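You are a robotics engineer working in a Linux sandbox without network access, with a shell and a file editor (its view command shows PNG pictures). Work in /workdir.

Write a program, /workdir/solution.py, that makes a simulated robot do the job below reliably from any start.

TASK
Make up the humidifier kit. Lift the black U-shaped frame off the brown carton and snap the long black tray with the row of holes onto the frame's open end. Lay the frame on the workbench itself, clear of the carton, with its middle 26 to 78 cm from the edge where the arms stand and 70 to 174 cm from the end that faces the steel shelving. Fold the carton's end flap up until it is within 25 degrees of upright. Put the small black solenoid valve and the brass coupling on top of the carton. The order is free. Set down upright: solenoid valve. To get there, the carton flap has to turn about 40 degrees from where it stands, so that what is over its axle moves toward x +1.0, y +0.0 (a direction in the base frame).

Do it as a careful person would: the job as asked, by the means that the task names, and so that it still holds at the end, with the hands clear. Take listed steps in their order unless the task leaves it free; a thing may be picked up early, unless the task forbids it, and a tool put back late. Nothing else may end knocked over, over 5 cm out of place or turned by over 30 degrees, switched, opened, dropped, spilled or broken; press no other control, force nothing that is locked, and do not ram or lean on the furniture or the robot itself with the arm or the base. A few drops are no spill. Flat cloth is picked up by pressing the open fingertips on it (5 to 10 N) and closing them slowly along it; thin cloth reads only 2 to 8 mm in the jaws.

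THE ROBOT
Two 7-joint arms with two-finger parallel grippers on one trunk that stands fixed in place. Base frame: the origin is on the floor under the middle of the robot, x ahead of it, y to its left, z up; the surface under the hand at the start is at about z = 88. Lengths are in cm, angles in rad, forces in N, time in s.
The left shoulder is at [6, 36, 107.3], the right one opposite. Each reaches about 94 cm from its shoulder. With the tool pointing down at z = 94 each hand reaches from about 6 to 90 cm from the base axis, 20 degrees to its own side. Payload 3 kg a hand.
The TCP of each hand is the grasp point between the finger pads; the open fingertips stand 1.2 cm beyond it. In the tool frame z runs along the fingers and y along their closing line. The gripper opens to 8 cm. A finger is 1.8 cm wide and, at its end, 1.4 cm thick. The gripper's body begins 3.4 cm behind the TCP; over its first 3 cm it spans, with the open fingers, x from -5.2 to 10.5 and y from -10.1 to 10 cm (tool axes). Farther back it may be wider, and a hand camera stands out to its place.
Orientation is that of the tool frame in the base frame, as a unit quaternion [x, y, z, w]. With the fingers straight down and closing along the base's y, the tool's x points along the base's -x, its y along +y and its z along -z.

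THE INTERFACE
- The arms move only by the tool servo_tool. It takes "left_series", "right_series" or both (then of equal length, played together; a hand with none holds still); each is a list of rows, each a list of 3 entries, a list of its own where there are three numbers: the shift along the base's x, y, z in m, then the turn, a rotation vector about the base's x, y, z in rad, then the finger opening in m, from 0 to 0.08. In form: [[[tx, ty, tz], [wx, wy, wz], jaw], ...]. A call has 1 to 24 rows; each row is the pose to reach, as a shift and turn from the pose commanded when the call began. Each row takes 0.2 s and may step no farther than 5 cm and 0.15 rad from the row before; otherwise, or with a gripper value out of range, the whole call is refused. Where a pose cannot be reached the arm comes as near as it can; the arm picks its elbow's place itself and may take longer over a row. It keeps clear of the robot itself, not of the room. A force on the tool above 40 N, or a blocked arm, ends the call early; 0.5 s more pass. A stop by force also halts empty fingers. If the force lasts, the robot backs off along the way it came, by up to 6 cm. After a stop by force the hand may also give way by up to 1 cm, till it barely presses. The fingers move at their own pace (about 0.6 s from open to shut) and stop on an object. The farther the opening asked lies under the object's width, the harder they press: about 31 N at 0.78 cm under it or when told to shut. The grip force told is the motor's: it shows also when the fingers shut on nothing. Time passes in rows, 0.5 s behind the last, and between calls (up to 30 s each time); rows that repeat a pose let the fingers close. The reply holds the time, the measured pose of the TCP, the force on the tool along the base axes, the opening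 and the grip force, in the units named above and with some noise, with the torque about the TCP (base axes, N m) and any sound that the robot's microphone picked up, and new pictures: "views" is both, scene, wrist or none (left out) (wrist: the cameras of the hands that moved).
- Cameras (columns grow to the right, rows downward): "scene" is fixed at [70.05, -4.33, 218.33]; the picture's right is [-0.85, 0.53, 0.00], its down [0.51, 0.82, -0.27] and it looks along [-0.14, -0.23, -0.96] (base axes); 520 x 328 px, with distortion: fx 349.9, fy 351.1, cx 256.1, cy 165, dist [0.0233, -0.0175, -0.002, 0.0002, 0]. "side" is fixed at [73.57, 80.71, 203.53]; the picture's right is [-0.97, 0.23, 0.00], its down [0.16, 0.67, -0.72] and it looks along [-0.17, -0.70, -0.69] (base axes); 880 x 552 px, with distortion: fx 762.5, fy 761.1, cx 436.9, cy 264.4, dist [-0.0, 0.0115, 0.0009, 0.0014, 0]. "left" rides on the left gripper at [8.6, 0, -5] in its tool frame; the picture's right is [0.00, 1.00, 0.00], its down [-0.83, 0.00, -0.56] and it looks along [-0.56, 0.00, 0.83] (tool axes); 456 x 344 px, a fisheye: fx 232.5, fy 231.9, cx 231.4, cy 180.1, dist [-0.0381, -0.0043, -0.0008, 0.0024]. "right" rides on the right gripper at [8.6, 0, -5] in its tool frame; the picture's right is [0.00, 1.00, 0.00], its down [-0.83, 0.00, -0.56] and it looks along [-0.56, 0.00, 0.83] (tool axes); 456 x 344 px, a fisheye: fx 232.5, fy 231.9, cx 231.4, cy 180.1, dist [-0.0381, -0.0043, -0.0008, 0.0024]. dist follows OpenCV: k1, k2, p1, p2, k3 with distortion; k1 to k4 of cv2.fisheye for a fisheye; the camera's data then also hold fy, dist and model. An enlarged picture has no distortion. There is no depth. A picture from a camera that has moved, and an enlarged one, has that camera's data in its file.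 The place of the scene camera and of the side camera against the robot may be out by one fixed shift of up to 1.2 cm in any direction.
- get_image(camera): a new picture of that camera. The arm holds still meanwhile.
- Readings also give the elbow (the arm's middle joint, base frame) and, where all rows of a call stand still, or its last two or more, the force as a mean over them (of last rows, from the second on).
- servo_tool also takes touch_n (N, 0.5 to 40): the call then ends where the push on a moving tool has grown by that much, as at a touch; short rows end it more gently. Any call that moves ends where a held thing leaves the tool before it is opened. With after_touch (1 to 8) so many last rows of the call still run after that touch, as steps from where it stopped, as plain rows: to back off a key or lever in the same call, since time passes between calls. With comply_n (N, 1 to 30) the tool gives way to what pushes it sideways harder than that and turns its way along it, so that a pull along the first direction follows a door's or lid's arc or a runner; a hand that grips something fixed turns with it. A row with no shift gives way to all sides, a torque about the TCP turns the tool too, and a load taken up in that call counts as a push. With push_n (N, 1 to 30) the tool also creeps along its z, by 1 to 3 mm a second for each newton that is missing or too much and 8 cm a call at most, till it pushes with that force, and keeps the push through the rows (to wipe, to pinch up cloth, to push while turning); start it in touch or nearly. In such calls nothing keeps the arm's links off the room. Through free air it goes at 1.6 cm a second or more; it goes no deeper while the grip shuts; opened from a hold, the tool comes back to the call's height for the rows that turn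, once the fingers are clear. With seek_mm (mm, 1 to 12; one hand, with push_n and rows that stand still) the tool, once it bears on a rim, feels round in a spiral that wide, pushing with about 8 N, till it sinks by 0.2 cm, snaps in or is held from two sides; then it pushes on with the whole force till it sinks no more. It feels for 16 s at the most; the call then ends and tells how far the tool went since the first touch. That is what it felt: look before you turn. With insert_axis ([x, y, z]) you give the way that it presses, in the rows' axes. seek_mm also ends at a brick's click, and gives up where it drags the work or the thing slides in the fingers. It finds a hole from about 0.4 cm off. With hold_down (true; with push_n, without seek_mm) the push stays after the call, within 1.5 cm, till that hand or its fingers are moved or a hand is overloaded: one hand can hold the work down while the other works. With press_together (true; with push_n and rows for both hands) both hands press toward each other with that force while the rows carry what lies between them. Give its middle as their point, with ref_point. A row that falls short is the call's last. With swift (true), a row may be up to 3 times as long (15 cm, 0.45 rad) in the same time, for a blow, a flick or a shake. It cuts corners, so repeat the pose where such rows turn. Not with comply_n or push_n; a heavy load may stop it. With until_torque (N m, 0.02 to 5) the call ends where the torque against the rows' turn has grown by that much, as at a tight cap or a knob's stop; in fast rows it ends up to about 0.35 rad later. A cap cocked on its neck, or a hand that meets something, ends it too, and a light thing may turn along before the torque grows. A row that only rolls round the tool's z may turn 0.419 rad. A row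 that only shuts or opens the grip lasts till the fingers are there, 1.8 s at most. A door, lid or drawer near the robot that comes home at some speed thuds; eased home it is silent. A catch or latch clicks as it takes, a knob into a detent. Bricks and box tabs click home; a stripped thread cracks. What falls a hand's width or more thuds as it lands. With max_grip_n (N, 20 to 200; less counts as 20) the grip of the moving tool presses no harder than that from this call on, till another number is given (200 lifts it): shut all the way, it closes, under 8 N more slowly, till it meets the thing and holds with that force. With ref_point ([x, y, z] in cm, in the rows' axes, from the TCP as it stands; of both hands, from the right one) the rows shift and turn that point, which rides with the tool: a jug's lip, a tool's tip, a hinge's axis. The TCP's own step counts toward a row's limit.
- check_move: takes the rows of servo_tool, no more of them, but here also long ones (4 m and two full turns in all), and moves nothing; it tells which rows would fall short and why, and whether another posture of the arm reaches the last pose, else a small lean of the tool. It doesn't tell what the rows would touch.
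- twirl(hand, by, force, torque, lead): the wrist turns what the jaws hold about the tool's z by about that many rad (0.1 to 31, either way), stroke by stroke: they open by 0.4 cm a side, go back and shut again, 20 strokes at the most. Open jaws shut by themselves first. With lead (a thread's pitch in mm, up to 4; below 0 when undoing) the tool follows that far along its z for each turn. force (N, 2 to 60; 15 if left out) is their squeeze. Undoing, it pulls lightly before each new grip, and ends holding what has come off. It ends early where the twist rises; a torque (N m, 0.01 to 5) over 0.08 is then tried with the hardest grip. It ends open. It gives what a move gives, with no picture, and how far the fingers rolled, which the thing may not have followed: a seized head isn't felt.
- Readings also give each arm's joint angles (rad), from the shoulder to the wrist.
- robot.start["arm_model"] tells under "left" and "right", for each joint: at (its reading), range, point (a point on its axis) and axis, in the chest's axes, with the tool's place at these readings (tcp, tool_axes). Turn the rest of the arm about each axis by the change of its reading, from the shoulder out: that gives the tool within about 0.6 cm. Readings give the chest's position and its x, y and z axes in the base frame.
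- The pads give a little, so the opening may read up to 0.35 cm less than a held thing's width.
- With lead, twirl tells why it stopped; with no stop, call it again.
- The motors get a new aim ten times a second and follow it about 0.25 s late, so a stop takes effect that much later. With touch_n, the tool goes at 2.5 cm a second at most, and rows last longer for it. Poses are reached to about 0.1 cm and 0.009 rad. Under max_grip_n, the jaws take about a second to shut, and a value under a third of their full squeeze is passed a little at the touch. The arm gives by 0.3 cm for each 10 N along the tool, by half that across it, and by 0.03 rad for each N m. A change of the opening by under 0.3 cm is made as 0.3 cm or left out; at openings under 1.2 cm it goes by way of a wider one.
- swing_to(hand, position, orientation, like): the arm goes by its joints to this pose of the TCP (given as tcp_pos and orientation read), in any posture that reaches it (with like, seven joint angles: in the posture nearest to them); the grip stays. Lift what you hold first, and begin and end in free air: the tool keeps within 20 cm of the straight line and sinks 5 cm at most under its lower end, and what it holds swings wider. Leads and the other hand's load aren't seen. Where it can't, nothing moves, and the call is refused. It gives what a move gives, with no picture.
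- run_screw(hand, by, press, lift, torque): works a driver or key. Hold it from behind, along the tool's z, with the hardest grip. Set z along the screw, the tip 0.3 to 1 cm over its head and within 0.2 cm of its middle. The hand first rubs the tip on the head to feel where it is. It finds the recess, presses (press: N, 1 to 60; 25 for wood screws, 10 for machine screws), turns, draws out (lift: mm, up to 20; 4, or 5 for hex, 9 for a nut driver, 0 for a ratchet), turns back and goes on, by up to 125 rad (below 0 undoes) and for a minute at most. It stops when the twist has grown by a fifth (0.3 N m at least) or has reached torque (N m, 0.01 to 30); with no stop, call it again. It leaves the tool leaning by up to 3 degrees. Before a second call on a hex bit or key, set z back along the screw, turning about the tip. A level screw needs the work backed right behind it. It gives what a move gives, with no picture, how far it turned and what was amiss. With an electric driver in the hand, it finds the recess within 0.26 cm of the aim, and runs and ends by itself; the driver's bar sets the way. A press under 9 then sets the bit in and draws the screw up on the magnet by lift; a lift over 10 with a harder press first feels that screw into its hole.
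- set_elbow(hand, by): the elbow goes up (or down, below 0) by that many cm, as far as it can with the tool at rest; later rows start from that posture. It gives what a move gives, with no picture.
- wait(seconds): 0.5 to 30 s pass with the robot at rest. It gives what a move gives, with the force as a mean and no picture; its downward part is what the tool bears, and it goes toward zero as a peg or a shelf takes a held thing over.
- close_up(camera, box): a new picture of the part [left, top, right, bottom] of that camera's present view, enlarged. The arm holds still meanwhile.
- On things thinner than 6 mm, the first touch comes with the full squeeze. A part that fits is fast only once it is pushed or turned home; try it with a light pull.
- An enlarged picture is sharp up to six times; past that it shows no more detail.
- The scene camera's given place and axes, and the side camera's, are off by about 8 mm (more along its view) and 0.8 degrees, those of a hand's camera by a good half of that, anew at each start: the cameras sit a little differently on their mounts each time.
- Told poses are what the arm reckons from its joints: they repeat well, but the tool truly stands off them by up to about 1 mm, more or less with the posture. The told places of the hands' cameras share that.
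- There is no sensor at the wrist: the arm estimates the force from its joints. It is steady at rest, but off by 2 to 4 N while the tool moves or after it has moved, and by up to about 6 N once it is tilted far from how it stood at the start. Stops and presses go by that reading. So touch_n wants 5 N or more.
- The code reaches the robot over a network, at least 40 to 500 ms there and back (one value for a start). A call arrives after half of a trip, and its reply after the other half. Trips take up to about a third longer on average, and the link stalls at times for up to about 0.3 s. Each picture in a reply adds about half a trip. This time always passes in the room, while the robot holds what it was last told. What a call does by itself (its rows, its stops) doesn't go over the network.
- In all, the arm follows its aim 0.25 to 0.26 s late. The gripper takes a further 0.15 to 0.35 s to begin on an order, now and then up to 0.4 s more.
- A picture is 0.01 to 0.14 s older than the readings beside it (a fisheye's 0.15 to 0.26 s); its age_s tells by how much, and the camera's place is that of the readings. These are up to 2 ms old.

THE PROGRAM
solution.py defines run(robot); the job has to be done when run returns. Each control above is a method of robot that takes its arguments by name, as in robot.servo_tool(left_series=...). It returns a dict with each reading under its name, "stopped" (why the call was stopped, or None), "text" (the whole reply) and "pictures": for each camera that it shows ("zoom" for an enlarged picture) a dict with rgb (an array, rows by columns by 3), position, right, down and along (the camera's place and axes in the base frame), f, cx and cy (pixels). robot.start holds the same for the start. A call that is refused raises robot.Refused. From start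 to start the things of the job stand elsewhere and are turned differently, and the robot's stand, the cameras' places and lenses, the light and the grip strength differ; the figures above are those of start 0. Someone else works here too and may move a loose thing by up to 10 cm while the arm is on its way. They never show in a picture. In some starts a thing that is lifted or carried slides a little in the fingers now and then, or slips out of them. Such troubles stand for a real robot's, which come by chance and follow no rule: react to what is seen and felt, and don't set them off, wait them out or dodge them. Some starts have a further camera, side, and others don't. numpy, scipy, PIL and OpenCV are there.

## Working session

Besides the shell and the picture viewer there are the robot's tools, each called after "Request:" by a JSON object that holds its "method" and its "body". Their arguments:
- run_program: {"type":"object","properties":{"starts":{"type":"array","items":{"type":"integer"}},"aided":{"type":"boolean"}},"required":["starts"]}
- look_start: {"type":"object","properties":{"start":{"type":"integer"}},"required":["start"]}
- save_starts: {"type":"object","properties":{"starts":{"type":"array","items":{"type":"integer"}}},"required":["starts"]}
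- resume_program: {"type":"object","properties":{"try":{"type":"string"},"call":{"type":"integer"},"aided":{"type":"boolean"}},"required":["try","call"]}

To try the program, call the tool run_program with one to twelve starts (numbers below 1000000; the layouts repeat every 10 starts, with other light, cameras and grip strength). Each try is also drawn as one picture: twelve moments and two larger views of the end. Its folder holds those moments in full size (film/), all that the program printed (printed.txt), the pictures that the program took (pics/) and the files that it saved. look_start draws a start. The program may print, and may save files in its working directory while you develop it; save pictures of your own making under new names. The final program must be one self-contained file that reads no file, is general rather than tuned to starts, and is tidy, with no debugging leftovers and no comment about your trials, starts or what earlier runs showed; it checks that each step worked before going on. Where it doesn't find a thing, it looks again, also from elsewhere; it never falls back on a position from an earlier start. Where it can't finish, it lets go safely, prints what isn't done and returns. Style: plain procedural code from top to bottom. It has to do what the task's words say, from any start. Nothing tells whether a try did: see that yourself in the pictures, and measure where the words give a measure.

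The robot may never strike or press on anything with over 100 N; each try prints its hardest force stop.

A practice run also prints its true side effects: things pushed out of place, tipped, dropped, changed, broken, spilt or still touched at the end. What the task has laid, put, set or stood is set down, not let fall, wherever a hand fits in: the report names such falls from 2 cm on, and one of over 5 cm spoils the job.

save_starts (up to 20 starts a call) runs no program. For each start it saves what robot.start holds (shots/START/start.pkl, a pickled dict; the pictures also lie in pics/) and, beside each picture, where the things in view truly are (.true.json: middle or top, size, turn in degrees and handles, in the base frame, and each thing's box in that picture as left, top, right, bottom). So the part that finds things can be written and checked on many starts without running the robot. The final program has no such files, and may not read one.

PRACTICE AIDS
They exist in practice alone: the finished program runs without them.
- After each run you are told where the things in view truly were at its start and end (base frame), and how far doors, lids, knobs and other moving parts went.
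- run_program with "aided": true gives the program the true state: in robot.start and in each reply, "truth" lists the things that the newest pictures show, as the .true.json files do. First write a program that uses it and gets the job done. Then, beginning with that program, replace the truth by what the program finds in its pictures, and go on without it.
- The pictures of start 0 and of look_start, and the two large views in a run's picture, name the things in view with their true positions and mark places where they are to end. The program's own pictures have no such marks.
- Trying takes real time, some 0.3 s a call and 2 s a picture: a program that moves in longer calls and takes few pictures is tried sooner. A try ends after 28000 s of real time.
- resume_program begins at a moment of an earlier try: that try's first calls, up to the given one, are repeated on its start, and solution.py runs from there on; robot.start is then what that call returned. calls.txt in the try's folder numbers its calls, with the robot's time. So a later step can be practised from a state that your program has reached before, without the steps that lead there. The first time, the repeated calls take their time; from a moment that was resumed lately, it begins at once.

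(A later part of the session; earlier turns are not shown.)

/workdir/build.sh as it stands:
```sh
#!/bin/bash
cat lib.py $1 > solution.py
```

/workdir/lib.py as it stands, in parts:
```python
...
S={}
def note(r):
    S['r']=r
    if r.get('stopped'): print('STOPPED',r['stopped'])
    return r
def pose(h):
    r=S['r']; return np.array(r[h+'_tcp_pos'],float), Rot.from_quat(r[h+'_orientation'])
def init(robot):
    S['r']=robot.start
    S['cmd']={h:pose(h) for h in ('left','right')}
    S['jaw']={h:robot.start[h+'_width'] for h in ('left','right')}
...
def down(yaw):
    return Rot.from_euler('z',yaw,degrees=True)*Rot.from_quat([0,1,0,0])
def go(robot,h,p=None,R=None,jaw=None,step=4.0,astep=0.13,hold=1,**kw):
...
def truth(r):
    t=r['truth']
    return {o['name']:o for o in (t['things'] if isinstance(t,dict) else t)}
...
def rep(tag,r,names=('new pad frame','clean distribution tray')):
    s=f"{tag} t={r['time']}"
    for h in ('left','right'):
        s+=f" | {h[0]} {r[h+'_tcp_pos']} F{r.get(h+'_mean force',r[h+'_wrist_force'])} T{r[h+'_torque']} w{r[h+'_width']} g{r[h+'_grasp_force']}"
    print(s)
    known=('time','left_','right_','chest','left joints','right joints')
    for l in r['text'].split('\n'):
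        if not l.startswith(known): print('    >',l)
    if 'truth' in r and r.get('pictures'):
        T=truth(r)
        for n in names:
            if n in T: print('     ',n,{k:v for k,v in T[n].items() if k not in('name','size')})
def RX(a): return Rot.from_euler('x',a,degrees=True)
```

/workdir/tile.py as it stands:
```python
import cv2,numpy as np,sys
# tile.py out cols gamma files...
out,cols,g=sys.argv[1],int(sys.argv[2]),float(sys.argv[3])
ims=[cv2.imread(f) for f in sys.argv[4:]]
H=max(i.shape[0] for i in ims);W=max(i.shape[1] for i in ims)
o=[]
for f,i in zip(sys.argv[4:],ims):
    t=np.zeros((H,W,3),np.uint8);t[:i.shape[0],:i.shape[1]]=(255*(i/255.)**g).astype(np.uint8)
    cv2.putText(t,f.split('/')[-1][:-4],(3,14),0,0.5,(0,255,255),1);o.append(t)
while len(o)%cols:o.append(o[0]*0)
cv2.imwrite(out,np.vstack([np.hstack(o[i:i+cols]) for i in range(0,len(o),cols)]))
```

Request:
{"method": "run_program", "body": {"starts": [1], "aided": true}}

```text
start 1: the program ran to its end; ended at 52 s after 24 calls; force stops 1, the hardest at 40 N; side effects: pad frame is still touched; picture: runs/007_start1/film.png
truly, at the start (base frame, cm): new pad frame middle [48.0, -4.8, 95.8], turned 180.0 degrees; grey workbench top [77.0, -35.0, 88.0], turned -90.0 degrees; carton flap middle [26.1, -2.0, 89.7], turned to 45.0 degrees (shut 0.0, open 170.0); brass coupling middle [68.6, -58.8, 89.4], turned -162.0 degrees; water panel carton middle [45.1, -2.0, 90.5], turned 0.0 degrees; solenoid valve middle [74.4, -32.6, 90.9], turned -81.0 degrees; clean distribution tray middle [50.0, -35.0, 90.5], turned 0.0 degrees; ink pad middle [60.4, 48.5, 88.6], turned -90.0 degrees; ink pad lid middle [67.8, 48.5, 88.2], turned to 180.0 degrees (shut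 0.0, open 180.0); tuck tongue middle [25.1, -2.0, 91.9], turned to -0.0 degrees (shut 0.0, open 95.0)
truly, at the end (base frame, cm): new pad frame middle [48.2, -4.1, 104.9], turned -180.0 degrees; grey workbench top [77.0, -35.0, 88.0], turned -90.0 degrees; carton flap middle [26.1, -2.0, 89.7], turned to 45.0 degrees (shut 0.0, open 170.0); brass coupling middle [68.6, -58.8, 89.4], turned -162.0 degrees; water panel carton middle [45.1, -2.0, 90.5], turned 0.0 degrees; solenoid valve middle [74.4, -32.6, 90.9], turned -81.0 degrees; clean distribution tray middle [48.3, -21.6, 104.9], turned 0.0 degrees; tuck tongue middle [25.1, -2.0, 91.9], turned to -0.0 degrees (shut 0.0, open 95.0); ink pad middle [60.4, 48.5, 88.6], turned -90.0 degrees; ink pad lid middle [67.8, 48.5, 88.2], turned to 180.0 degrees (shut 0.0, open 180.0)
truly, parts that move: carton flap turns from 0 (shut) to 170 (open) degrees: 45 at the start, 45 to 45 on the way, 45 at the end; ink pad lid turns from 0 (shut) to 180 (open) degrees: 180 at the start, 180 to 180 on the way, 180 at the end; tuck tongue turns from 0 (shut) to 95 (open) degrees: -0 at the start, -0 to -0 on the way, -0 at the end
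.38, -21.58, 105.1] F[-0.61, -17.39, -3.01] T[0.57, 0.03, -0.06] w4.78 g36.0
      new pad frame {'centre': [48.2, -4.3, 105.0], 'yaw': -180.0, 'tilt': 90, 'foot_top_z': [101.8, 108.1]}
      clean distribution tray {'centre': [48.3, -21.9, 105.1], 'yaw': 0.0, 'tilt': 90, 'foot_top_z': [101.5, 108.8]}
off right [ 48.25813953 -20.29       105.17267442] [ 48.37 -21.36 105.09]
in 4.0 t=40.6 | l [48.12, 13.14, 107.25] F[0.63, 21.15, -1.54] T[0.01, -0.28, 0.36] w3.02 g36.2 | r [48.37, -21.36, 105.09] F[-0.38, -22.26, -2.44] T[0.16, -0.23, 0.07] w4.78 g36.3
      new pad frame {'centre': [48.2, -4.0, 104.9], 'yaw': -180.0, 'tilt': 90, 'foot_top_z': [101.8, 108.1]}
      clean distribution tray {'centre': [48.3, -21.7, 105.1], 'yaw': 0.0, 'tilt': 90, 'foot_top_z': [101.4, 108.7]}
off right [ 48.25813953 -19.69       105.17267442] [ 48.45 -21.04 105.06]
in 4.6 t=42.5 | l [48.14, 13.37, 107.25] F[1.62, 24.98, -0.93] T[0.2, -0.14, 0.09] w3.02 g36.1 | r [48.45, -21.04, 105.06] F[0.98, -30.7, -1.41] T[0.17, -0.14, 0.5] w4.78 g36.1
    > heard: snap
      new pad frame {'centre': [48.3, -3.8, 104.9], 'yaw': -180.0, 'tilt': 90, 'foot_top_z': [101.8, 108.1]}
      clean distribution tray {'centre': [48.4, -21.3, 105.1], 'yaw': 0.0, 'tilt': 90, 'foot_top_z': [101.4, 108.7]}
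STOPPED stopped in row 1 (right hand): the force on the tool passed its limit at 40 N (the readings are from after the stop); the commanded pose is now the measured one
open t=44.0 | l [48.08, 13.05, 107.25] F[1.55, 24.44, -0.82] T[0.45, -0.15, -0.09] w3.02 g36.2 | r [48.41, -20.69, 105.1] F[0.92, -30.68, -0.99] T[-0.05, -0.2, 0.06] w7.88 g0.0
    > stops so far: 1, the hardest at 40 N
    > stopped in row 1 (right hand): the force on the tool passed its limit at 40 N (the readings are from after the stop); the commanded pose is now the measured one
      new pad frame {'centre': [48.2, -4.1, 104.8], 'yaw': -180.0, 'tilt': 90, 'foot_top_z': [101.8, 107.8]}
      clean distribution tray {'centre': [48.3, -21.6, 104.7], 'yaw': 0.0, 'tilt': 90, 'foot_top_z': [101.1, 108.3]}
back t=46.9 | l [48.08, 13.09, 107.25] F[0.2, -0.4, -4.5] T[0.65, -0.17, 0.21] w3.02 g36.1 | r [48.37, -30.74, 105.09] F[0.9, -1.0, -1.1] T[0.28, -0.14, 0.12] w7.98 g0.1
    > stops so far: 1, the hardest at 40 N
      new pad frame {'centre': [48.2, -4.1, 104.9], 'yaw': -180.0, 'tilt': 90, 'foot_top_z': [101.9, 107.9]}
      clean distribution tray {'centre': [48.3, -21.6, 104.9], 'yaw': 0.0, 'tilt': 90, 'foot_top_z': [101.4, 108.5]}
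```

```bash
cd /workdir; cat runs/007_start1/printed.txt | sed "s/'yaw'//;s/'foot_top_z'//" | head -34;  python3 tile.py v/t.png 3 0.6 $(ls runs/007_start1/pics/*{zoom,right}.png | grep -v 000_)
```

```text
lift t=8.4 | l [47.97, 12.41, 107.23] F[0.65, -0.07, -3.41] T[0.21, -0.13, -0.11] w3.02 g36.0 | r [43.63, -30.14, 118.21] F[-0.2, -1.06, 0.85] T[0.23, -0.04, -0.03] w8.01 g0.1
      new pad frame {'centre': [48.1, -4.8, 104.9], : -180.0, 'tilt': 90, : [102.0, 107.9]}
      clean distribution tray {'centre': [50.0, -35.0, 90.5], : 0.0, 'tilt': 0, : [88.0, 93.0]}
at t=12.9 | l [47.98, 12.43, 107.25] F[0.8, -1.5, -4.6] T[0.38, -0.26, 0.0] w3.02 g35.9 | r [50.01, -34.98, 90.2] F[-1.6, -1.1, 1.4] T[0.26, -0.09, 0.12] w8.01 g0.0
      new pad frame {'centre': [48.1, -4.7, 105.0], : -180.0, 'tilt': 90, : [102.0, 107.9]}
      clean distribution tray {'centre': [50.0, -35.0, 90.5], : 0.0, 'tilt': 0, : [88.0, 93.0]}
grip t=15.0 | l [47.98, 12.42, 107.25] F[0.89, -1.54, -4.63] T[0.4, -0.23, 0.01] w3.02 g36.3 | r [50.02, -34.98, 90.2] F[-1.52, -1.08, 1.52] T[0.27, -0.14, 0.09] w4.78 g36.3
      new pad frame {'centre': [48.1, -4.8, 105.0], : -180.0, 'tilt': 90, : [102.0, 107.9]}
      clean distribution tray {'centre': [50.0, -35.0, 90.5], : 0.0, 'tilt': 0, : [88.0, 93.0]}
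turn t=21.6 | l [47.98, 12.42, 107.25] F[1.34, 0.63, -2.1] T[0.09, -0.17, 0.03] w3.02 g36.1 | r [48.02, -30.59, 104.8] F[0.85, -3.5, -0.33] T[0.03, -0.22, -0.01] w4.78 g36.2
      new pad frame {'centre': [48.1, -4.8, 105.0], : -180.0, 'tilt': 90, : [102.0, 107.9]}
      clean distribution tray {'centre': [48.0, -30.9, 104.8], : 0.0, 'tilt': 90, : [101.2, 108.4]}
e [ 48.25813953 -24.29       105.17267442]
in -1.5 t=26.9 | l [47.98, 12.42, 107.25] F[0.96, 0.41, -1.96] T[0.09, -0.22, 0.01] w3.02 g35.8 | r [48.24, -25.85, 105.13] F[-1.27, -2.79, -1.97] T[0.25, -0.1, -0.08] w4.78 g36.1
      new pad frame {'centre': [48.1, -4.8, 105.0], : -180.0, 'tilt': 90, : [102.0, 107.9]}
      clean distribution tray {'centre': [48.2, -26.2, 105.2], : 0.0, 'tilt': 90, : [101.5, 108.8]}
in -0.5 t=29.0 | l [47.98, 12.42, 107.25] F[0.97, 0.43, -2.02] T[0.1, -0.22, 0.02] w3.02 g36.2 | r [48.29, -24.83, 105.16] F[-1.53, -3.12, -0.19] T[0.02, -0.18, -0.11] w4.78 g35.8
      new pad frame {'centre': [48.1, -4.8, 105.0], : -180.0, 'tilt': 90, : [102.0, 107.9]}
      clean distribution tray {'centre': [48.3, -25.1, 105.2], : 0.0, 'tilt': 90, : [101.6, 108.8]}
in 0.5 t=31.1 | l [47.98, 12.42, 107.25] F[0.98, 0.43, -2.02] T[0.1, -0.22, 0.02] w3.02 g35.5 | r [48.29, -23.79, 105.2] F[-1.12, -3.79, -1.75] T[0.13, -0.15, -0.09] w4.78 g36.1
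      new pad frame {'centre': [48.1, -4.8, 105.0], : -180.0, 'tilt': 90, : [102.0, 107.9]}
      clean distribution tray {'centre': [48.3, -24.1, 105.2], : 0.0, 'tilt': 90, : [101.6, 108.8]}
in 1.5 t=33.1 | l [47.98, 12.42, 107.25] F[1.01, 0.43, -2.03] T[0.09, -0.23, 0.02] w3.02 g35.8 | r [48.22, -22.83, 105.17] F[0.26, -4.1, -2.95] T[0.38, -0.37, 0.06] w4.78 g36.2
      new pad frame {'centre': [48.1, -4.8, 105.0], : -180.0, 'tilt': 90, : [102.0, 107.9]}
      clean distribution tray {'centre': [48.2, -23.1, 105.2], : 0.0, 'tilt': 90, : [101.6, 108.8]}
in 2.2 t=35.0 | l [47.99, 12.42, 107.25] F[1.7, -0.09, -3.59] T[0.25, -0.01, 0.03] w3.02 g36.3 | r [48.25, -22.15, 105.16] F[-0.36, -5.31, -2.06] T[0.21, -0.39, 0.01] w4.78 g35.6
      new pad frame {'centre': [48.1, -4.8, 105.0], : -180.0, 'tilt': 90, : [102.0, 108.0]}
      clean distribution tray {'centre': [48.2, -22.5, 105.1], : 0.0, 'tilt': 90, : [101.5, 108.8]}
in 2.8 t=36.9 | l [48.02, 12.67, 107.27] F[0.98, 6.72, -2.68] T[-0.19, 0.03, 0.19] w3.02 g35.6 | r [48.27, -21.85, 105.15] F[-0.66, -11.3, -2.28] T[0.67, 0.12, -0.36] w4.78 g34.8
      new pad frame {'centre': [48.1, -4.5, 105.0], : -180.0, 'tilt': 90, : [101.9, 108.1]}
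      clean distribution tray {'centre': [48.2, -22.2, 105.2], : 0.0, 'tilt': 90, : [101.5, 108.8]}
off right [ 48.25813953 -20.89       105.17267442] [ 48.38 -21.58 105.1 ]
in 3.4 t=38.7 | l [48.05, 12.91, 107.26] F[0.68, 13.58, -2.39] T[-0.34, -0.2, 0.1] w3.04 g35.7 | r [48.38, -21.58, 105.1] F[-0.61, -17.39, -3.01] T[0.57, 0.03, -0.06] w4.78 g36.0
      new pad frame {'centre': [48.2, -4.3, 105.0], : -180.0, 'tilt': 90, : [101.8, 108.1]}
```

View /workdir/v/t.png

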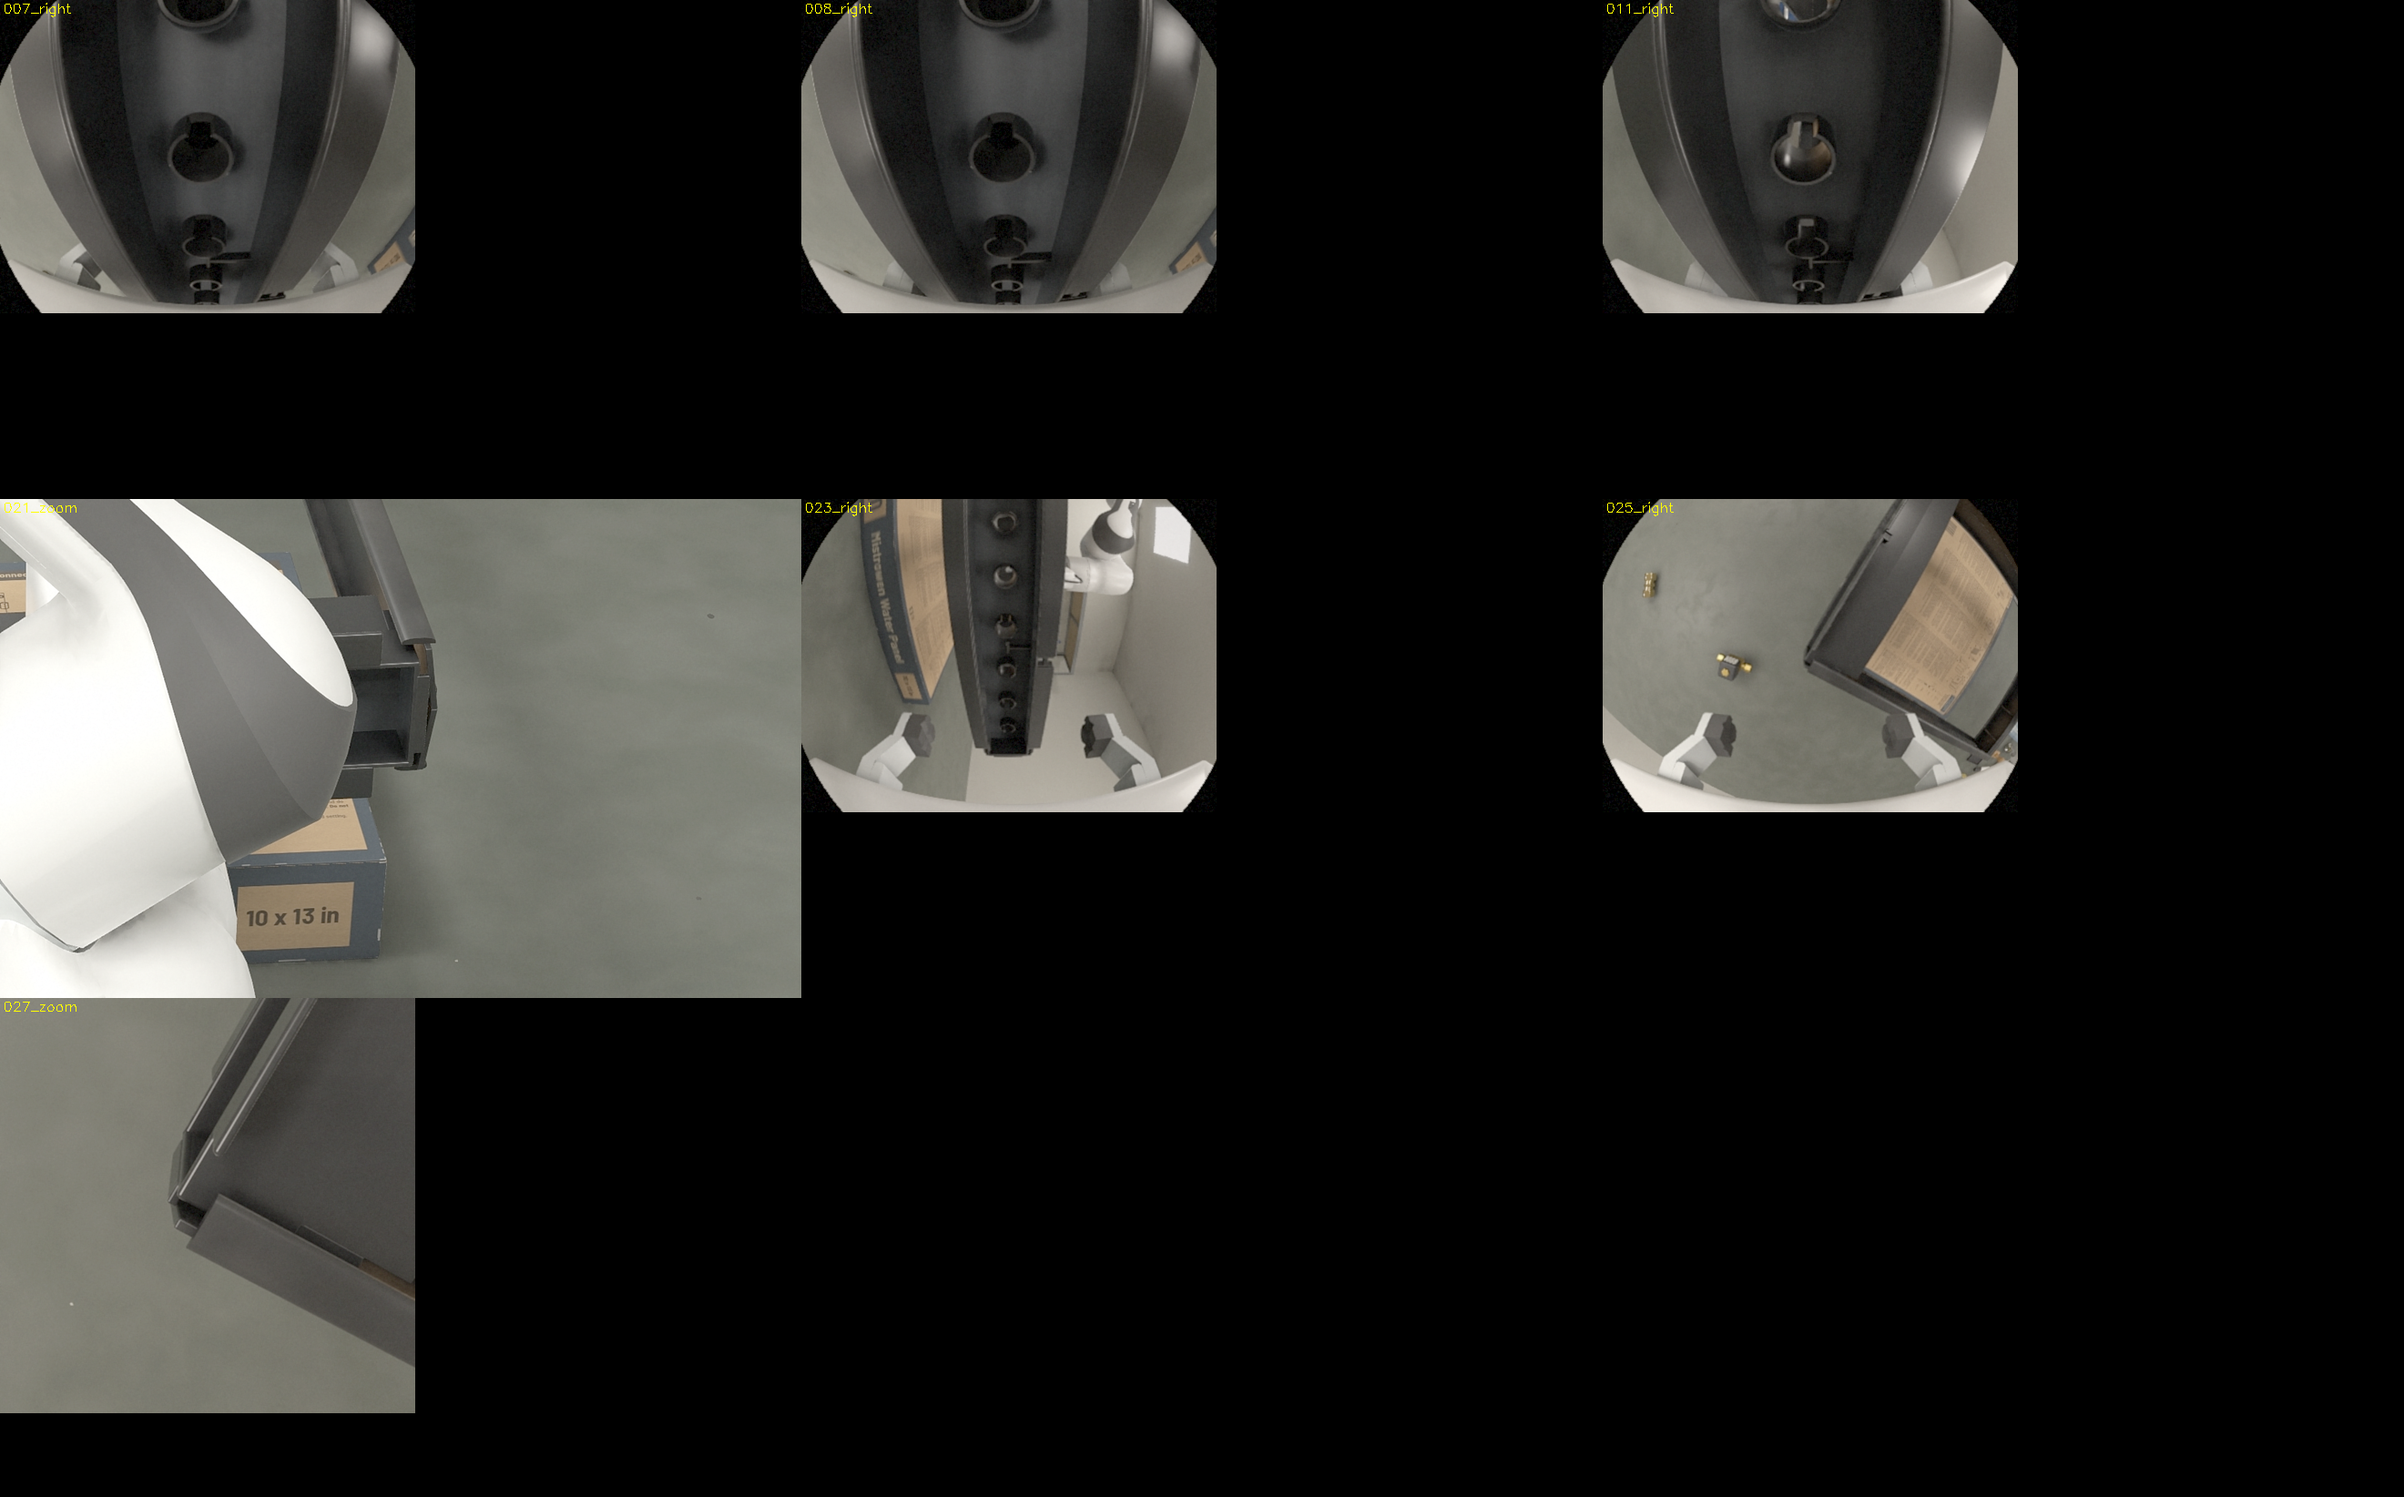

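```bash
cd /workdir; cat > e5.py <<'E'
def run(robot):
    init(robot)
    T=truth(robot.start)
    N=('carton flap','tuck tongue','water panel carton')
    pv=np.array(T['carton flap']['pivot'])
    go(robot,'left',[45,30,118])
    go(robot,'right',pv+[-7,0,16],down(0),0,hold=3)
    rep('at',go(robot,'right',pv+[-6,0,3.4],step=2,views='wrist'),N)
    for x in (-3.5,-2.5,-1.8):
        rep(f'x {x}',go(robot,'right',pv+[x,0,3.4],step=0.4,hold=3,views='wrist'),N)
    rep('back',go(robot,'right',pv+[-6,0,3.4],step=1,hold=8,views='wrist'),N)
    for x in (-1.4,-1.1,-0.9,-0.7):
        rep(f'x {x}',go(robot,'right',pv+[x,0,3.4],step=0.4,hold=3,views='wrist'),N)
    rep('back',go(robot,'right',pv+[-6,0,3.4],step=1,hold=8,views='wrist'),N)
    robot.wait(seconds=20)
    rep('up',go(robot,'right',pv+[-6,0,16],step=3,views='wrist'),N)
E
./build.sh e5.py; python3 - <<'E'
s=open('/workdir/lib.py').read()
s=s.replace("""    for h in ('left','right'):
        s+=f" | ""","""    for h in S.get('hands',('left','right')):
        s+=f" | """).replace("if k not in('name','size')}","if k not in('name','size','moves','axis','shut_open')}")
open('/workdir/lib.py','w').write(s)
E
sed -i "s/    init(robot)/    init(robot); S['hands']=['right']/" e5.py; ./build.sh e5.py
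```

```text
(no output)
```

Request:
{"method": "run_program", "body": {"starts": [0], "aided": true}}

```text
start 0: the program ran to its end; ended at 51 s after 14 calls; force stops 0; side effects: none; picture: runs/008_start0/film.png
truly, at the start (base frame, cm): new pad frame middle [53.0, -4.8, 95.8], turned 180.0 degrees; grey workbench top [82.0, -35.0, 88.0], turned -90.0 degrees; carton flap middle [31.1, -2.0, 89.7], turned to 45.0 degrees (shut 0.0, open 170.0); brass coupling middle [67.0, -82.8, 89.4], turned 117.0 degrees; water panel carton middle [50.1, -2.0, 90.5], turned 0.0 degrees; solenoid valve middle [78.6, -31.0, 90.9], turned 80.0 degrees; clean distribution tray middle [55.0, -35.0, 90.5], turned 0.0 degrees; tuck tongue middle [30.1, -2.0, 91.9], turned to -0.0 degrees (shut 0.0, open 95.0)
truly, at the end (base frame, cm): new pad frame middle [54.7, -4.8, 95.8], turned -180.0 degrees; grey workbench top [82.0, -35.0, 88.0], turned -90.0 degrees; carton flap middle [33.7, -2.0, 90.3], turned to 18.3 degrees (shut 0.0, open 170.0); brass coupling middle [67.0, -82.8, 89.4], turned 117.0 degrees; water panel carton middle [51.8, -2.0, 90.5], turned 0.0 degrees; solenoid valve middle [78.6, -31.0, 90.9], turned 80.0 degrees; tuck tongue middle [33.8, -2.0, 92.7], turned to 2.2 degrees (shut 0.0, open 95.0); ink pad middle [65.4, 48.5, 88.6], turned -90.0 degrees; ink pad lid middle [72.8, 48.5, 88.2], turned to 180.0 degrees (shut 0.0, open 180.0)
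truly, parts that move: carton flap turns from 0 (shut) to 170 (open) degrees: 45 at the start, 18.3 to 45 on the way, 18.3 at the end; tuck tongue turns from 0 (shut) to 95 (open) degrees: -0 at the start, -0 to 2.2 on the way, 2.2 at the end; ink pad lid turns from 0 (shut) to 180 (open) degrees: 180 at the start, 180 to 180 on the way, 180 at the end
 -2.0, 88.1], 'now': 18.5}
      tuck tongue {'centre': [32.7, -2.0, 92.7], 'pivot': [31.9, -2.0, 92.4], 'now': 0.3}
      water panel carton {'centre': [50.8, -2.0, 90.5], 'yaw': 0.0, 'tilt': 0, 'foot_top_z': [88.0, 93.0]}
x -1.4 t=20.4 | r [31.28, -2.01, 91.52] F[-3.09, -0.46, 1.25] T[0.16, -0.17, 0.1] w0.0 g24.0
      carton flap {'centre': [33.0, -2.0, 90.3], 'pivot': [33.7, -2.0, 88.1], 'now': 18.4}
      tuck tongue {'centre': [33.1, -2.0, 92.7], 'pivot': [32.3, -2.0, 92.4], 'now': 0.7}
      water panel carton {'centre': [51.1, -2.0, 90.5], 'yaw': 0.0, 'tilt': 0, 'foot_top_z': [88.0, 93.0]}
x -1.1 t=21.8 | r [31.52, -1.99, 91.54] F[-3.77, -1.23, 1.24] T[0.15, -0.17, 0.15] w0.0 g24.1
      carton flap {'centre': [33.2, -2.0, 90.3], 'pivot': [34.0, -2.0, 88.1], 'now': 18.3}
      tuck tongue {'centre': [33.3, -2.0, 92.7], 'pivot': [32.5, -2.0, 92.4], 'now': 1.3}
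      water panel carton {'centre': [51.4, -2.0, 90.5], 'yaw': 0.0, 'tilt': 0, 'foot_top_z': [88.0, 93.0]}
x -0.9 t=23.3 | r [31.79, -2.02, 91.53] F[-3.47, -0.52, 0.99] T[0.04, -0.19, 0.08] w0.0 g24.1
      carton flap {'centre': [33.5, -2.0, 90.3], 'pivot': [34.2, -2.0, 88.1], 'now': 18.3}
      tuck tongue {'centre': [33.6, -2.0, 92.7], 'pivot': [32.8, -2.0, 92.4], 'now': 1.8}
      water panel carton {'centre': [51.6, -2.0, 90.5], 'yaw': 0.0, 'tilt': 0, 'foot_top_z': [88.0, 93.0]}
x -0.7 t=24.7 | r [32.01, -2.01, 91.55] F[-2.55, -0.33, 1.77] T[0.08, -0.06, 0.09] w0.0 g24.0
      carton flap {'centre': [33.7, -2.0, 90.3], 'pivot': [34.4, -2.0, 88.1], 'now': 18.3}
      tuck tongue {'centre': [33.8, -2.0, 92.7], 'pivot': [33.0, -2.1, 92.5], 'now': 2.2}
      water panel carton {'centre': [51.8, -2.0, 90.5], 'yaw': 0.0, 'tilt': 0, 'foot_top_z': [88.0, 93.0]}
back t=28.1 | r [26.77, -1.99, 91.46] F[0.89, -0.27, 1.78] T[0.13, 0.1, 0.05] w0.0 g24.7
      carton flap {'centre': [33.7, -2.0, 90.3], 'pivot': [34.4, -2.0, 88.1], 'now': 18.3}
      tuck tongue {'centre': [33.8, -2.0, 92.7], 'pivot': [33.0, -2.1, 92.4], 'now': 2.2}
      water panel carton {'centre': [51.8, -2.0, 90.5], 'yaw': 0.0, 'tilt': 0, 'foot_top_z': [88.0, 93.0]}
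up t=50.6 | r [26.66, -2.01, 104.1] F[0.1, -0.3, 1.0] T[0.1, 0.16, 0.03] w0.0 g24.5
      carton flap {'centre': [33.7, -2.0, 90.3], 'pivot': [34.4, -2.0, 88.1], 'now': 18.3}
      tuck tongue {'centre': [33.8, -2.0, 92.7], 'pivot': [33.0, -2.1, 92.4], 'now': 2.2}
      water panel carton {'centre': [51.8, -2.0, 90.5], 'yaw': 0.0, 'tilt': 0, 'foot_top_z': [88.0, 93.0]}
```

```bash
cd /workdir; head -20 runs/008_start0/printed.txt;  python3 tile.py v/t.png 4 0.6 $(ls runs/008_start0/pics/*right.png | grep -v 000_)
```

```text
at t=7.4 | r [26.64, -2.0, 91.5] F[-2.6, -0.1, 0.8] T[-0.02, -0.15, 0.05] w0.0 g24.1
      carton flap {'centre': [31.1, -2.0, 89.7], 'pivot': [32.7, -2.0, 88.1], 'now': 45.0}
      tuck tongue {'centre': [30.1, -2.0, 91.9], 'pivot': [29.5, -2.0, 91.3], 'now': -0.0}
      water panel carton {'centre': [50.1, -2.0, 90.5], 'yaw': 0.0, 'tilt': 0, 'foot_top_z': [88.0, 93.0]}
x -3.5 t=10.0 | r [29.22, -2.0, 91.45] F[0.1, -1.37, -0.53] T[0.1, 0.09, 0.03] w0.0 g24.0
      carton flap {'centre': [31.5, -2.0, 90.0], 'pivot': [32.8, -2.0, 88.1], 'now': 34.6}
      tuck tongue {'centre': [30.9, -2.0, 92.3], 'pivot': [30.2, -2.0, 91.9], 'now': -0.0}
      water panel carton {'centre': [50.2, -2.0, 90.5], 'yaw': 0.0, 'tilt': 0, 'foot_top_z': [88.0, 93.0]}
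x -2.5 t=11.9 | r [30.17, -1.99, 91.47] F[0.2, -2.0, 0.22] T[0.2, 0.12, 0.03] w0.0 g24.1
      carton flap {'centre': [32.0, -2.0, 90.2], 'pivot': [32.8, -2.0, 88.1], 'now': 20.5}
      tuck tongue {'centre': [32.0, -2.0, 92.7], 'pivot': [31.2, -2.0, 92.4], 'now': -0.0}
      water panel carton {'centre': [50.2, -2.0, 90.5], 'yaw': 0.0, 'tilt': 0, 'foot_top_z': [88.0, 93.0]}
x -1.8 t=13.5 | r [30.89, -1.96, 91.49] F[-0.77, -1.92, 0.45] T[0.15, 0.05, -0.08] w0.0 g24.6
      carton flap {'centre': [32.6, -2.0, 90.3], 'pivot': [33.4, -2.0, 88.1], 'now': 18.5}
      tuck tongue {'centre': [32.7, -2.0, 92.7], 'pivot': [31.9, -2.0, 92.4], 'now': 0.3}
      water panel carton {'centre': [50.8, -2.0, 90.5], 'yaw': 0.0, 'tilt': 0, 'foot_top_z': [88.0, 93.0]}
back t=16.7 | r [26.71, -1.99, 91.49] F[1.25, 0.71, -0.2] T[0.15, 0.25, 0.06] w0.0 g24.0
      carton flap {'centre': [32.6, -2.0, 90.3], 'pivot': [33.4, -2.0, 88.1], 'now': 18.5}
      tuck tongue {'centre': [32.7, -2.0, 92.7], 'pivot': [31.9, -2.0, 92.4], 'now': 0.3}
      water panel carton {'centre': [50.8, -2.0, 90.5], 'yaw': 0.0, 'tilt': 0, 'foot_top_z': [88.0, 93.0]}
```

View /workdir/v/t.png

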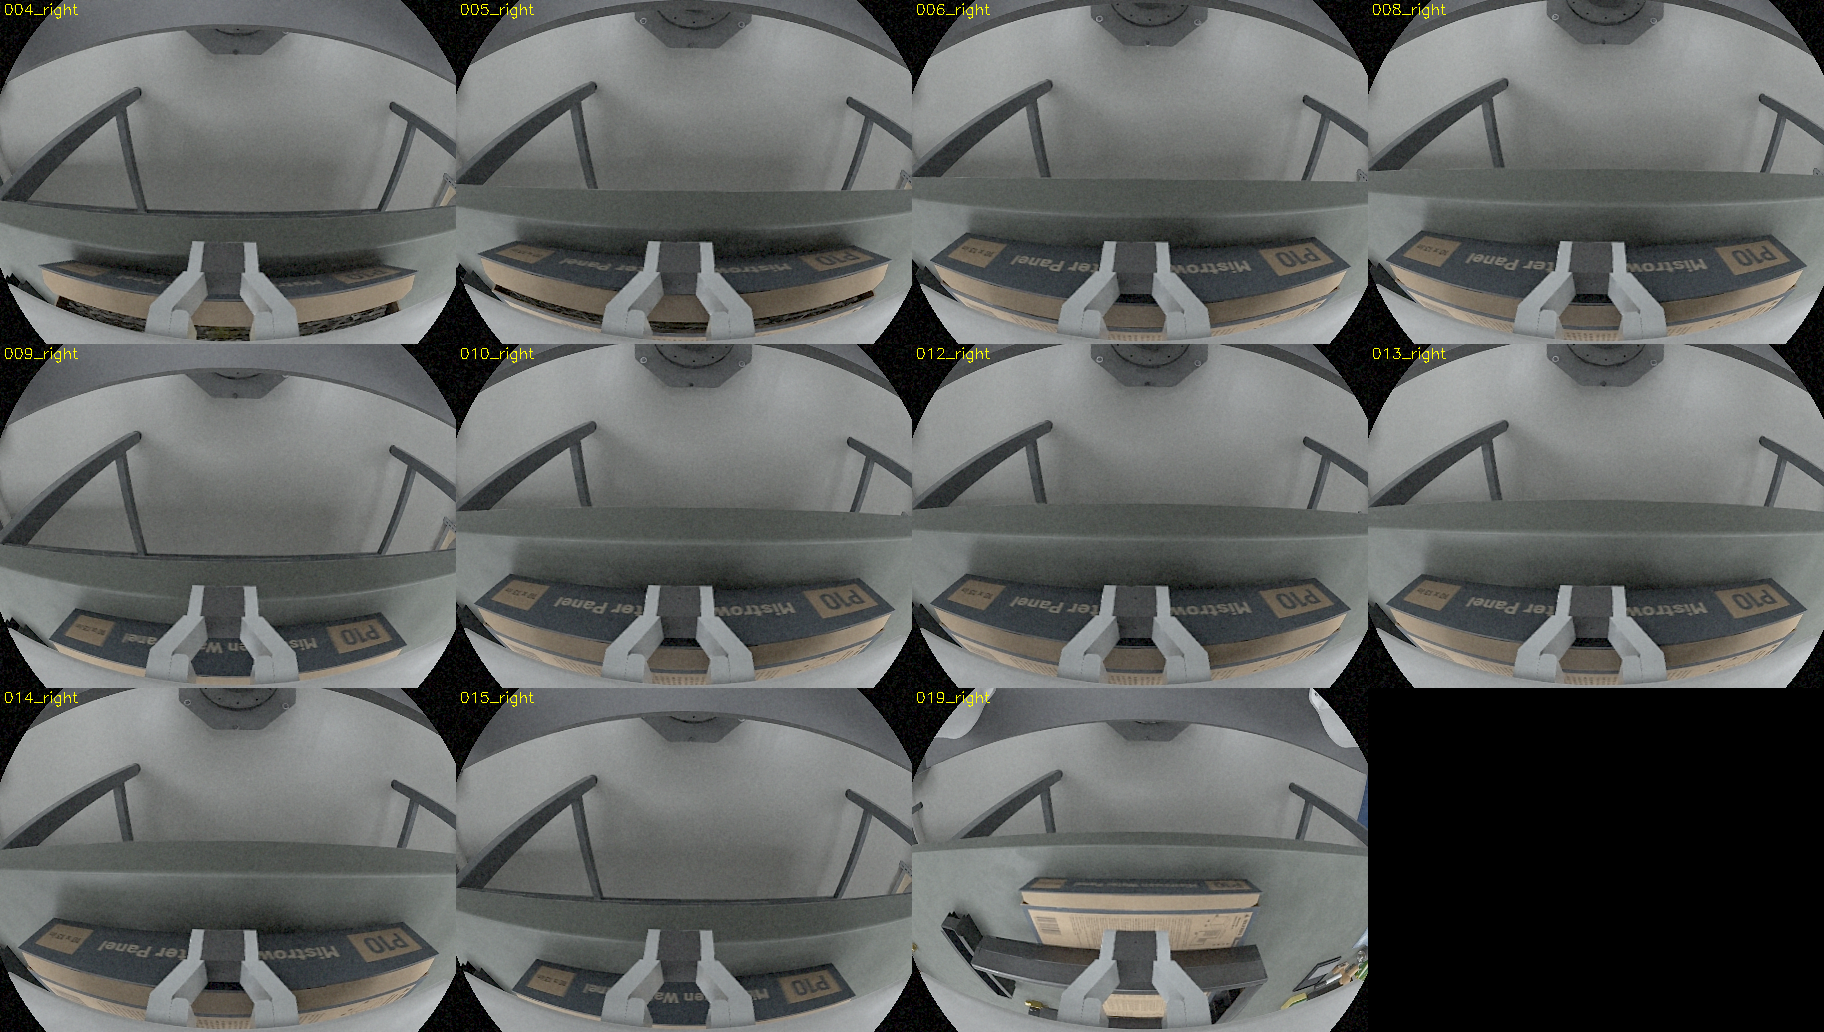

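```bash
cd /workdir; cat > e6.py <<'E'
def run(robot):
    init(robot)
    T=truth(robot.start)
    tr=np.array(T['clean distribution tray']['centre']); fr=np.array(T['new pad frame']['centre'])
    g=fr+[0,17.2,2.45]
    go(robot,'left',g+[0,0,8],down(0),6)
    go(robot,'left',g,step=2)
    go(robot,'left',jaw=0,hold=3)
    go(robot,'left',g+[0,0,6],step=1,hold=3)
    go(robot,'right',tr+[0,0,14],down(90),8)
    go(robot,'right',tr+[0,0,14],down(179.9),8)
    go(robot,'right',tr+[0,0,0.4],step=1.5)
    rep('grip',go(robot,'right',jaw=0,hold=3))
    r=go(robot,'right',tr+[0,0,15],step=2,hold=3)
    if r['stopped']: return
    go(robot,'right',None,down(90)); go(robot,'right',None,down(0))
    e=fr+[0,-19.8,6.05]
    r=go(robot,'right',e+[0,-6,0],RX(90)*down(0),hold=3,views='scene')
    rep('turn',r)
    if r['stopped']: return
    T=truth(r); f=np.array(T['new pad frame']['centre']); t=np.array(T['clean distribution tray']['centre'])
    base=np.array(r['left_tcp_pos'])+[0,0,-2.4]
    e=f+(f-base)*19.8/17.2; e[1]=f[1]-19.8
    e+=np.array(r['right_tcp_pos'])-t
    print('e',e)
    for dx,dz in [(0,0),(.15,0),(.3,0),(.45,0),(.6,0),(-.15,0),(-.3,0),(-.45,0),(-.6,0),(0,.2),(0,.35),(0,.5),(0,.65),(0,-.2),(0,-.35),(0,-.5),(0,-.65)]:
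        go(robot,'right',e+[dx,-3.2,dz],step=1,hold=1)
        r=go(robot,'right',e+[dx,0.8,dz],step=0.3,hold=2,touch_n=6)
        print(dx,dz,np.round(np.array(r['right_tcp_pos'])-e,2),r['right_wrist_force'],r['left_tcp_pos'],r['left_wrist_force'],r['left_torque'])
        go(robot,'right',e+[dx,-3.2,dz],step=1,hold=1)
    go(robot,'right',e+[0,-3.2,0],step=1,hold=1)
    for d in (1.5,2.5,3.2,3.8,4.2,4.6,5.0):
        r=go(robot,'right',e+[0,d,0],step=0.25,hold=3,views='scene',touch_n=35)
        rep(f'in {d}',r)
        if r['stopped'] or 'snap' in r['text']: break
    rep('ease',go(robot,'right',e+[0,2.3,0],step=0.5,hold=3))
    rep('open',go(robot,'right',jaw=8,hold=3))
    rep('back',go(robot,'right',pose('right')[0]+[0,-10,0],step=1,views='scene'))
E
sed -i "s/    if r.get('stopped'): print('STOPPED',r\['stopped'\])/    if r.get('stopped'): print('STOPPED',r['stopped'][:90])/" lib.py
./build.sh e6.py
```

```text
(no output)
```

Request:
{"method": "run_program", "body": {"starts": [3], "aided": true}}

```text
start 3: the program ran to its end; ended at 152 s after 74 calls; force stops 0; side effects: water tray tipped; pad frame is still touched; water tray is still touched; picture: runs/009_start3/film.png
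truly, at the start (base frame, cm): new pad frame middle [48.0, -4.8, 95.8], turned 180.0 degrees; grey workbench top [77.0, -35.0, 88.0], turned -90.0 degrees; carton flap middle [26.1, -2.0, 89.7], turned to 45.0 degrees (shut 0.0, open 170.0); brass coupling middle [67.1, -66.9, 89.4], turned -112.0 degrees; water panel carton middle [45.1, -2.0, 90.5], turned 0.0 degrees; solenoid valve middle [73.9, -29.3, 90.9], turned 8.0 degrees; clean distribution tray middle [50.0, -35.0, 90.5], turned 0.0 degrees
truly, at the end (base frame, cm): new pad frame middle [48.2, -3.5, 101.6], turned -180.0 degrees; grey workbench top [77.0, -35.0, 88.0], turned -90.0 degrees; carton flap middle [26.1, -2.0, 89.7], turned to 45.0 degrees (shut 0.0, open 170.0); brass coupling middle [67.1, -66.9, 89.4], turned -112.0 degrees; water panel carton middle [45.1, -2.0, 90.5], turned 0.0 degrees; solenoid valve middle [73.9, -29.3, 90.9], turned 8.0 degrees; clean distribution tray middle [51.3, -32.5, 98.8], turned -177.0 degrees; tuck tongue middle [25.1, -2.0, 91.9], turned to -0.0 degrees (shut 0.0, open 95.0); ink pad middle [60.4, 48.5, 88.6], turned -90.0 degrees; ink pad lid middle [67.8, 48.5, 88.2], turned to 180.0 degrees (shut 0.0, open 180.0)
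truly, parts that move: carton flap turns from 0 (shut) to 170 (open) degrees: 45 at the start, 45 to 45 on the way, 45 at the end; tuck tongue turns from 0 (shut) to 95 (open) degrees: -0 at the start, -0 to -0 on the way, -0 at the end; ink pad lid turns from 0 (shut) to 180 (open) degrees: 180 at the start, 180 to 180 on the way, 180 at the end
t_top_z': [98.8, 104.8]}
      clean distribution tray {'centre': [48.1, -21.5, 101.8], 'yaw': -176.0, 'tilt': 90, 'foot_top_z': [98.2, 105.4]}
in 3.8 t=140.0 | l [48.11, 13.74, 104.31] F[0.58, 2.49, -0.9] T[0.16, 0.1, -0.16] w3.02 g42.1 | r [47.98, -21.25, 101.85] F[2.17, -3.35, -2.8] T[0.04, -0.36, 0.3] w4.49 g41.4
      new pad frame {'centre': [48.2, -3.4, 101.9], 'yaw': -180.0, 'tilt': 90, 'foot_top_z': [98.9, 104.8]}
      clean distribution tray {'centre': [48.0, -20.9, 101.8], 'yaw': -176.0, 'tilt': 90, 'foot_top_z': [98.2, 105.4]}
in 4.2 t=141.6 | l [48.15, 13.9, 104.3] F[1.07, 8.33, -2.08] T[0.04, 0.11, -0.08] w3.02 g42.0 | r [48.05, -21.05, 101.75] F[1.92, -7.95, -2.8] T[-0.02, -0.36, 0.49] w4.49 g41.3
      new pad frame {'centre': [48.2, -3.3, 101.8], 'yaw': -180.0, 'tilt': 90, 'foot_top_z': [98.8, 104.8]}
      clean distribution tray {'centre': [48.1, -20.7, 101.7], 'yaw': -176.0, 'tilt': 90, 'foot_top_z': [98.2, 105.3]}
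in 4.6 t=143.2 | l [48.13, 13.72, 104.3] F[0.97, 5.04, -1.88] T[-0.08, 0.09, -0.05] w3.02 g42.2 | r [47.98, -20.46, 101.79] F[1.22, -4.33, -2.47] T[0.12, -0.3, 0.62] w4.49 g42.0
      new pad frame {'centre': [48.2, -3.4, 101.8], 'yaw': -180.0, 'tilt': 90, 'foot_top_z': [98.8, 104.8]}
      clean distribution tray {'centre': [48.0, -20.1, 101.8], 'yaw': -176.0, 'tilt': 90, 'foot_top_z': [98.2, 105.4]}
in 5.0 t=144.8 | l [48.14, 13.87, 104.3] F[0.97, 8.96, -1.07] T[-0.11, 0.13, -0.19] w3.02 g42.1 | r [48.07, -20.3, 101.79] F[0.19, -9.58, -3.06] T[0.38, -0.1, 0.47] w4.49 g42.2
      new pad frame {'centre': [48.2, -3.3, 101.8], 'yaw': -180.0, 'tilt': 90, 'foot_top_z': [98.9, 104.8]}
      clean distribution tray {'centre': [48.1, -20.0, 101.8], 'yaw': -176.0, 'tilt': 90, 'foot_top_z': [98.2, 105.4]}
ease t=147.2 | l [48.09, 13.64, 104.29] F[0.43, -0.94, -1.27] T[0.08, 0.0, -0.08] w3.02 g41.6 | r [48.01, -22.6, 101.8] F[-0.2, 1.19, -2.01] T[0.05, -0.22, 0.07] w4.49 g42.2
open t=148.9 | l [48.13, 13.66, 104.24] F[1.08, 0.07, -2.64] T[0.5, 0.09, -0.07] w3.02 g42.1 | r [48.02, -22.61, 101.8] F[-0.18, 1.13, -1.12] T[0.05, -0.25, 0.06] w8.0 g0.0
back t=151.7 | l [48.1, 13.65, 104.29] F[0.6, 0.4, -2.8] T[0.11, 0.13, -0.06] w3.02 g42.3 | r [48.05, -32.59, 101.76] F[-0.7, 3.0, -2.5] T[0.06, -0.14, 0.31] w8.0 g0.3
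      new pad frame {'centre': [48.2, -3.5, 101.6], 'yaw': -180.0, 'tilt': 91, 'foot_top_z': [98.4, 104.8]}
      clean distribution tray {'centre': [51.3, -32.5, 98.8], 'yaw': -177.0, 'tilt': 96, 'foot_top_z': [87.2, 110.4]}
```

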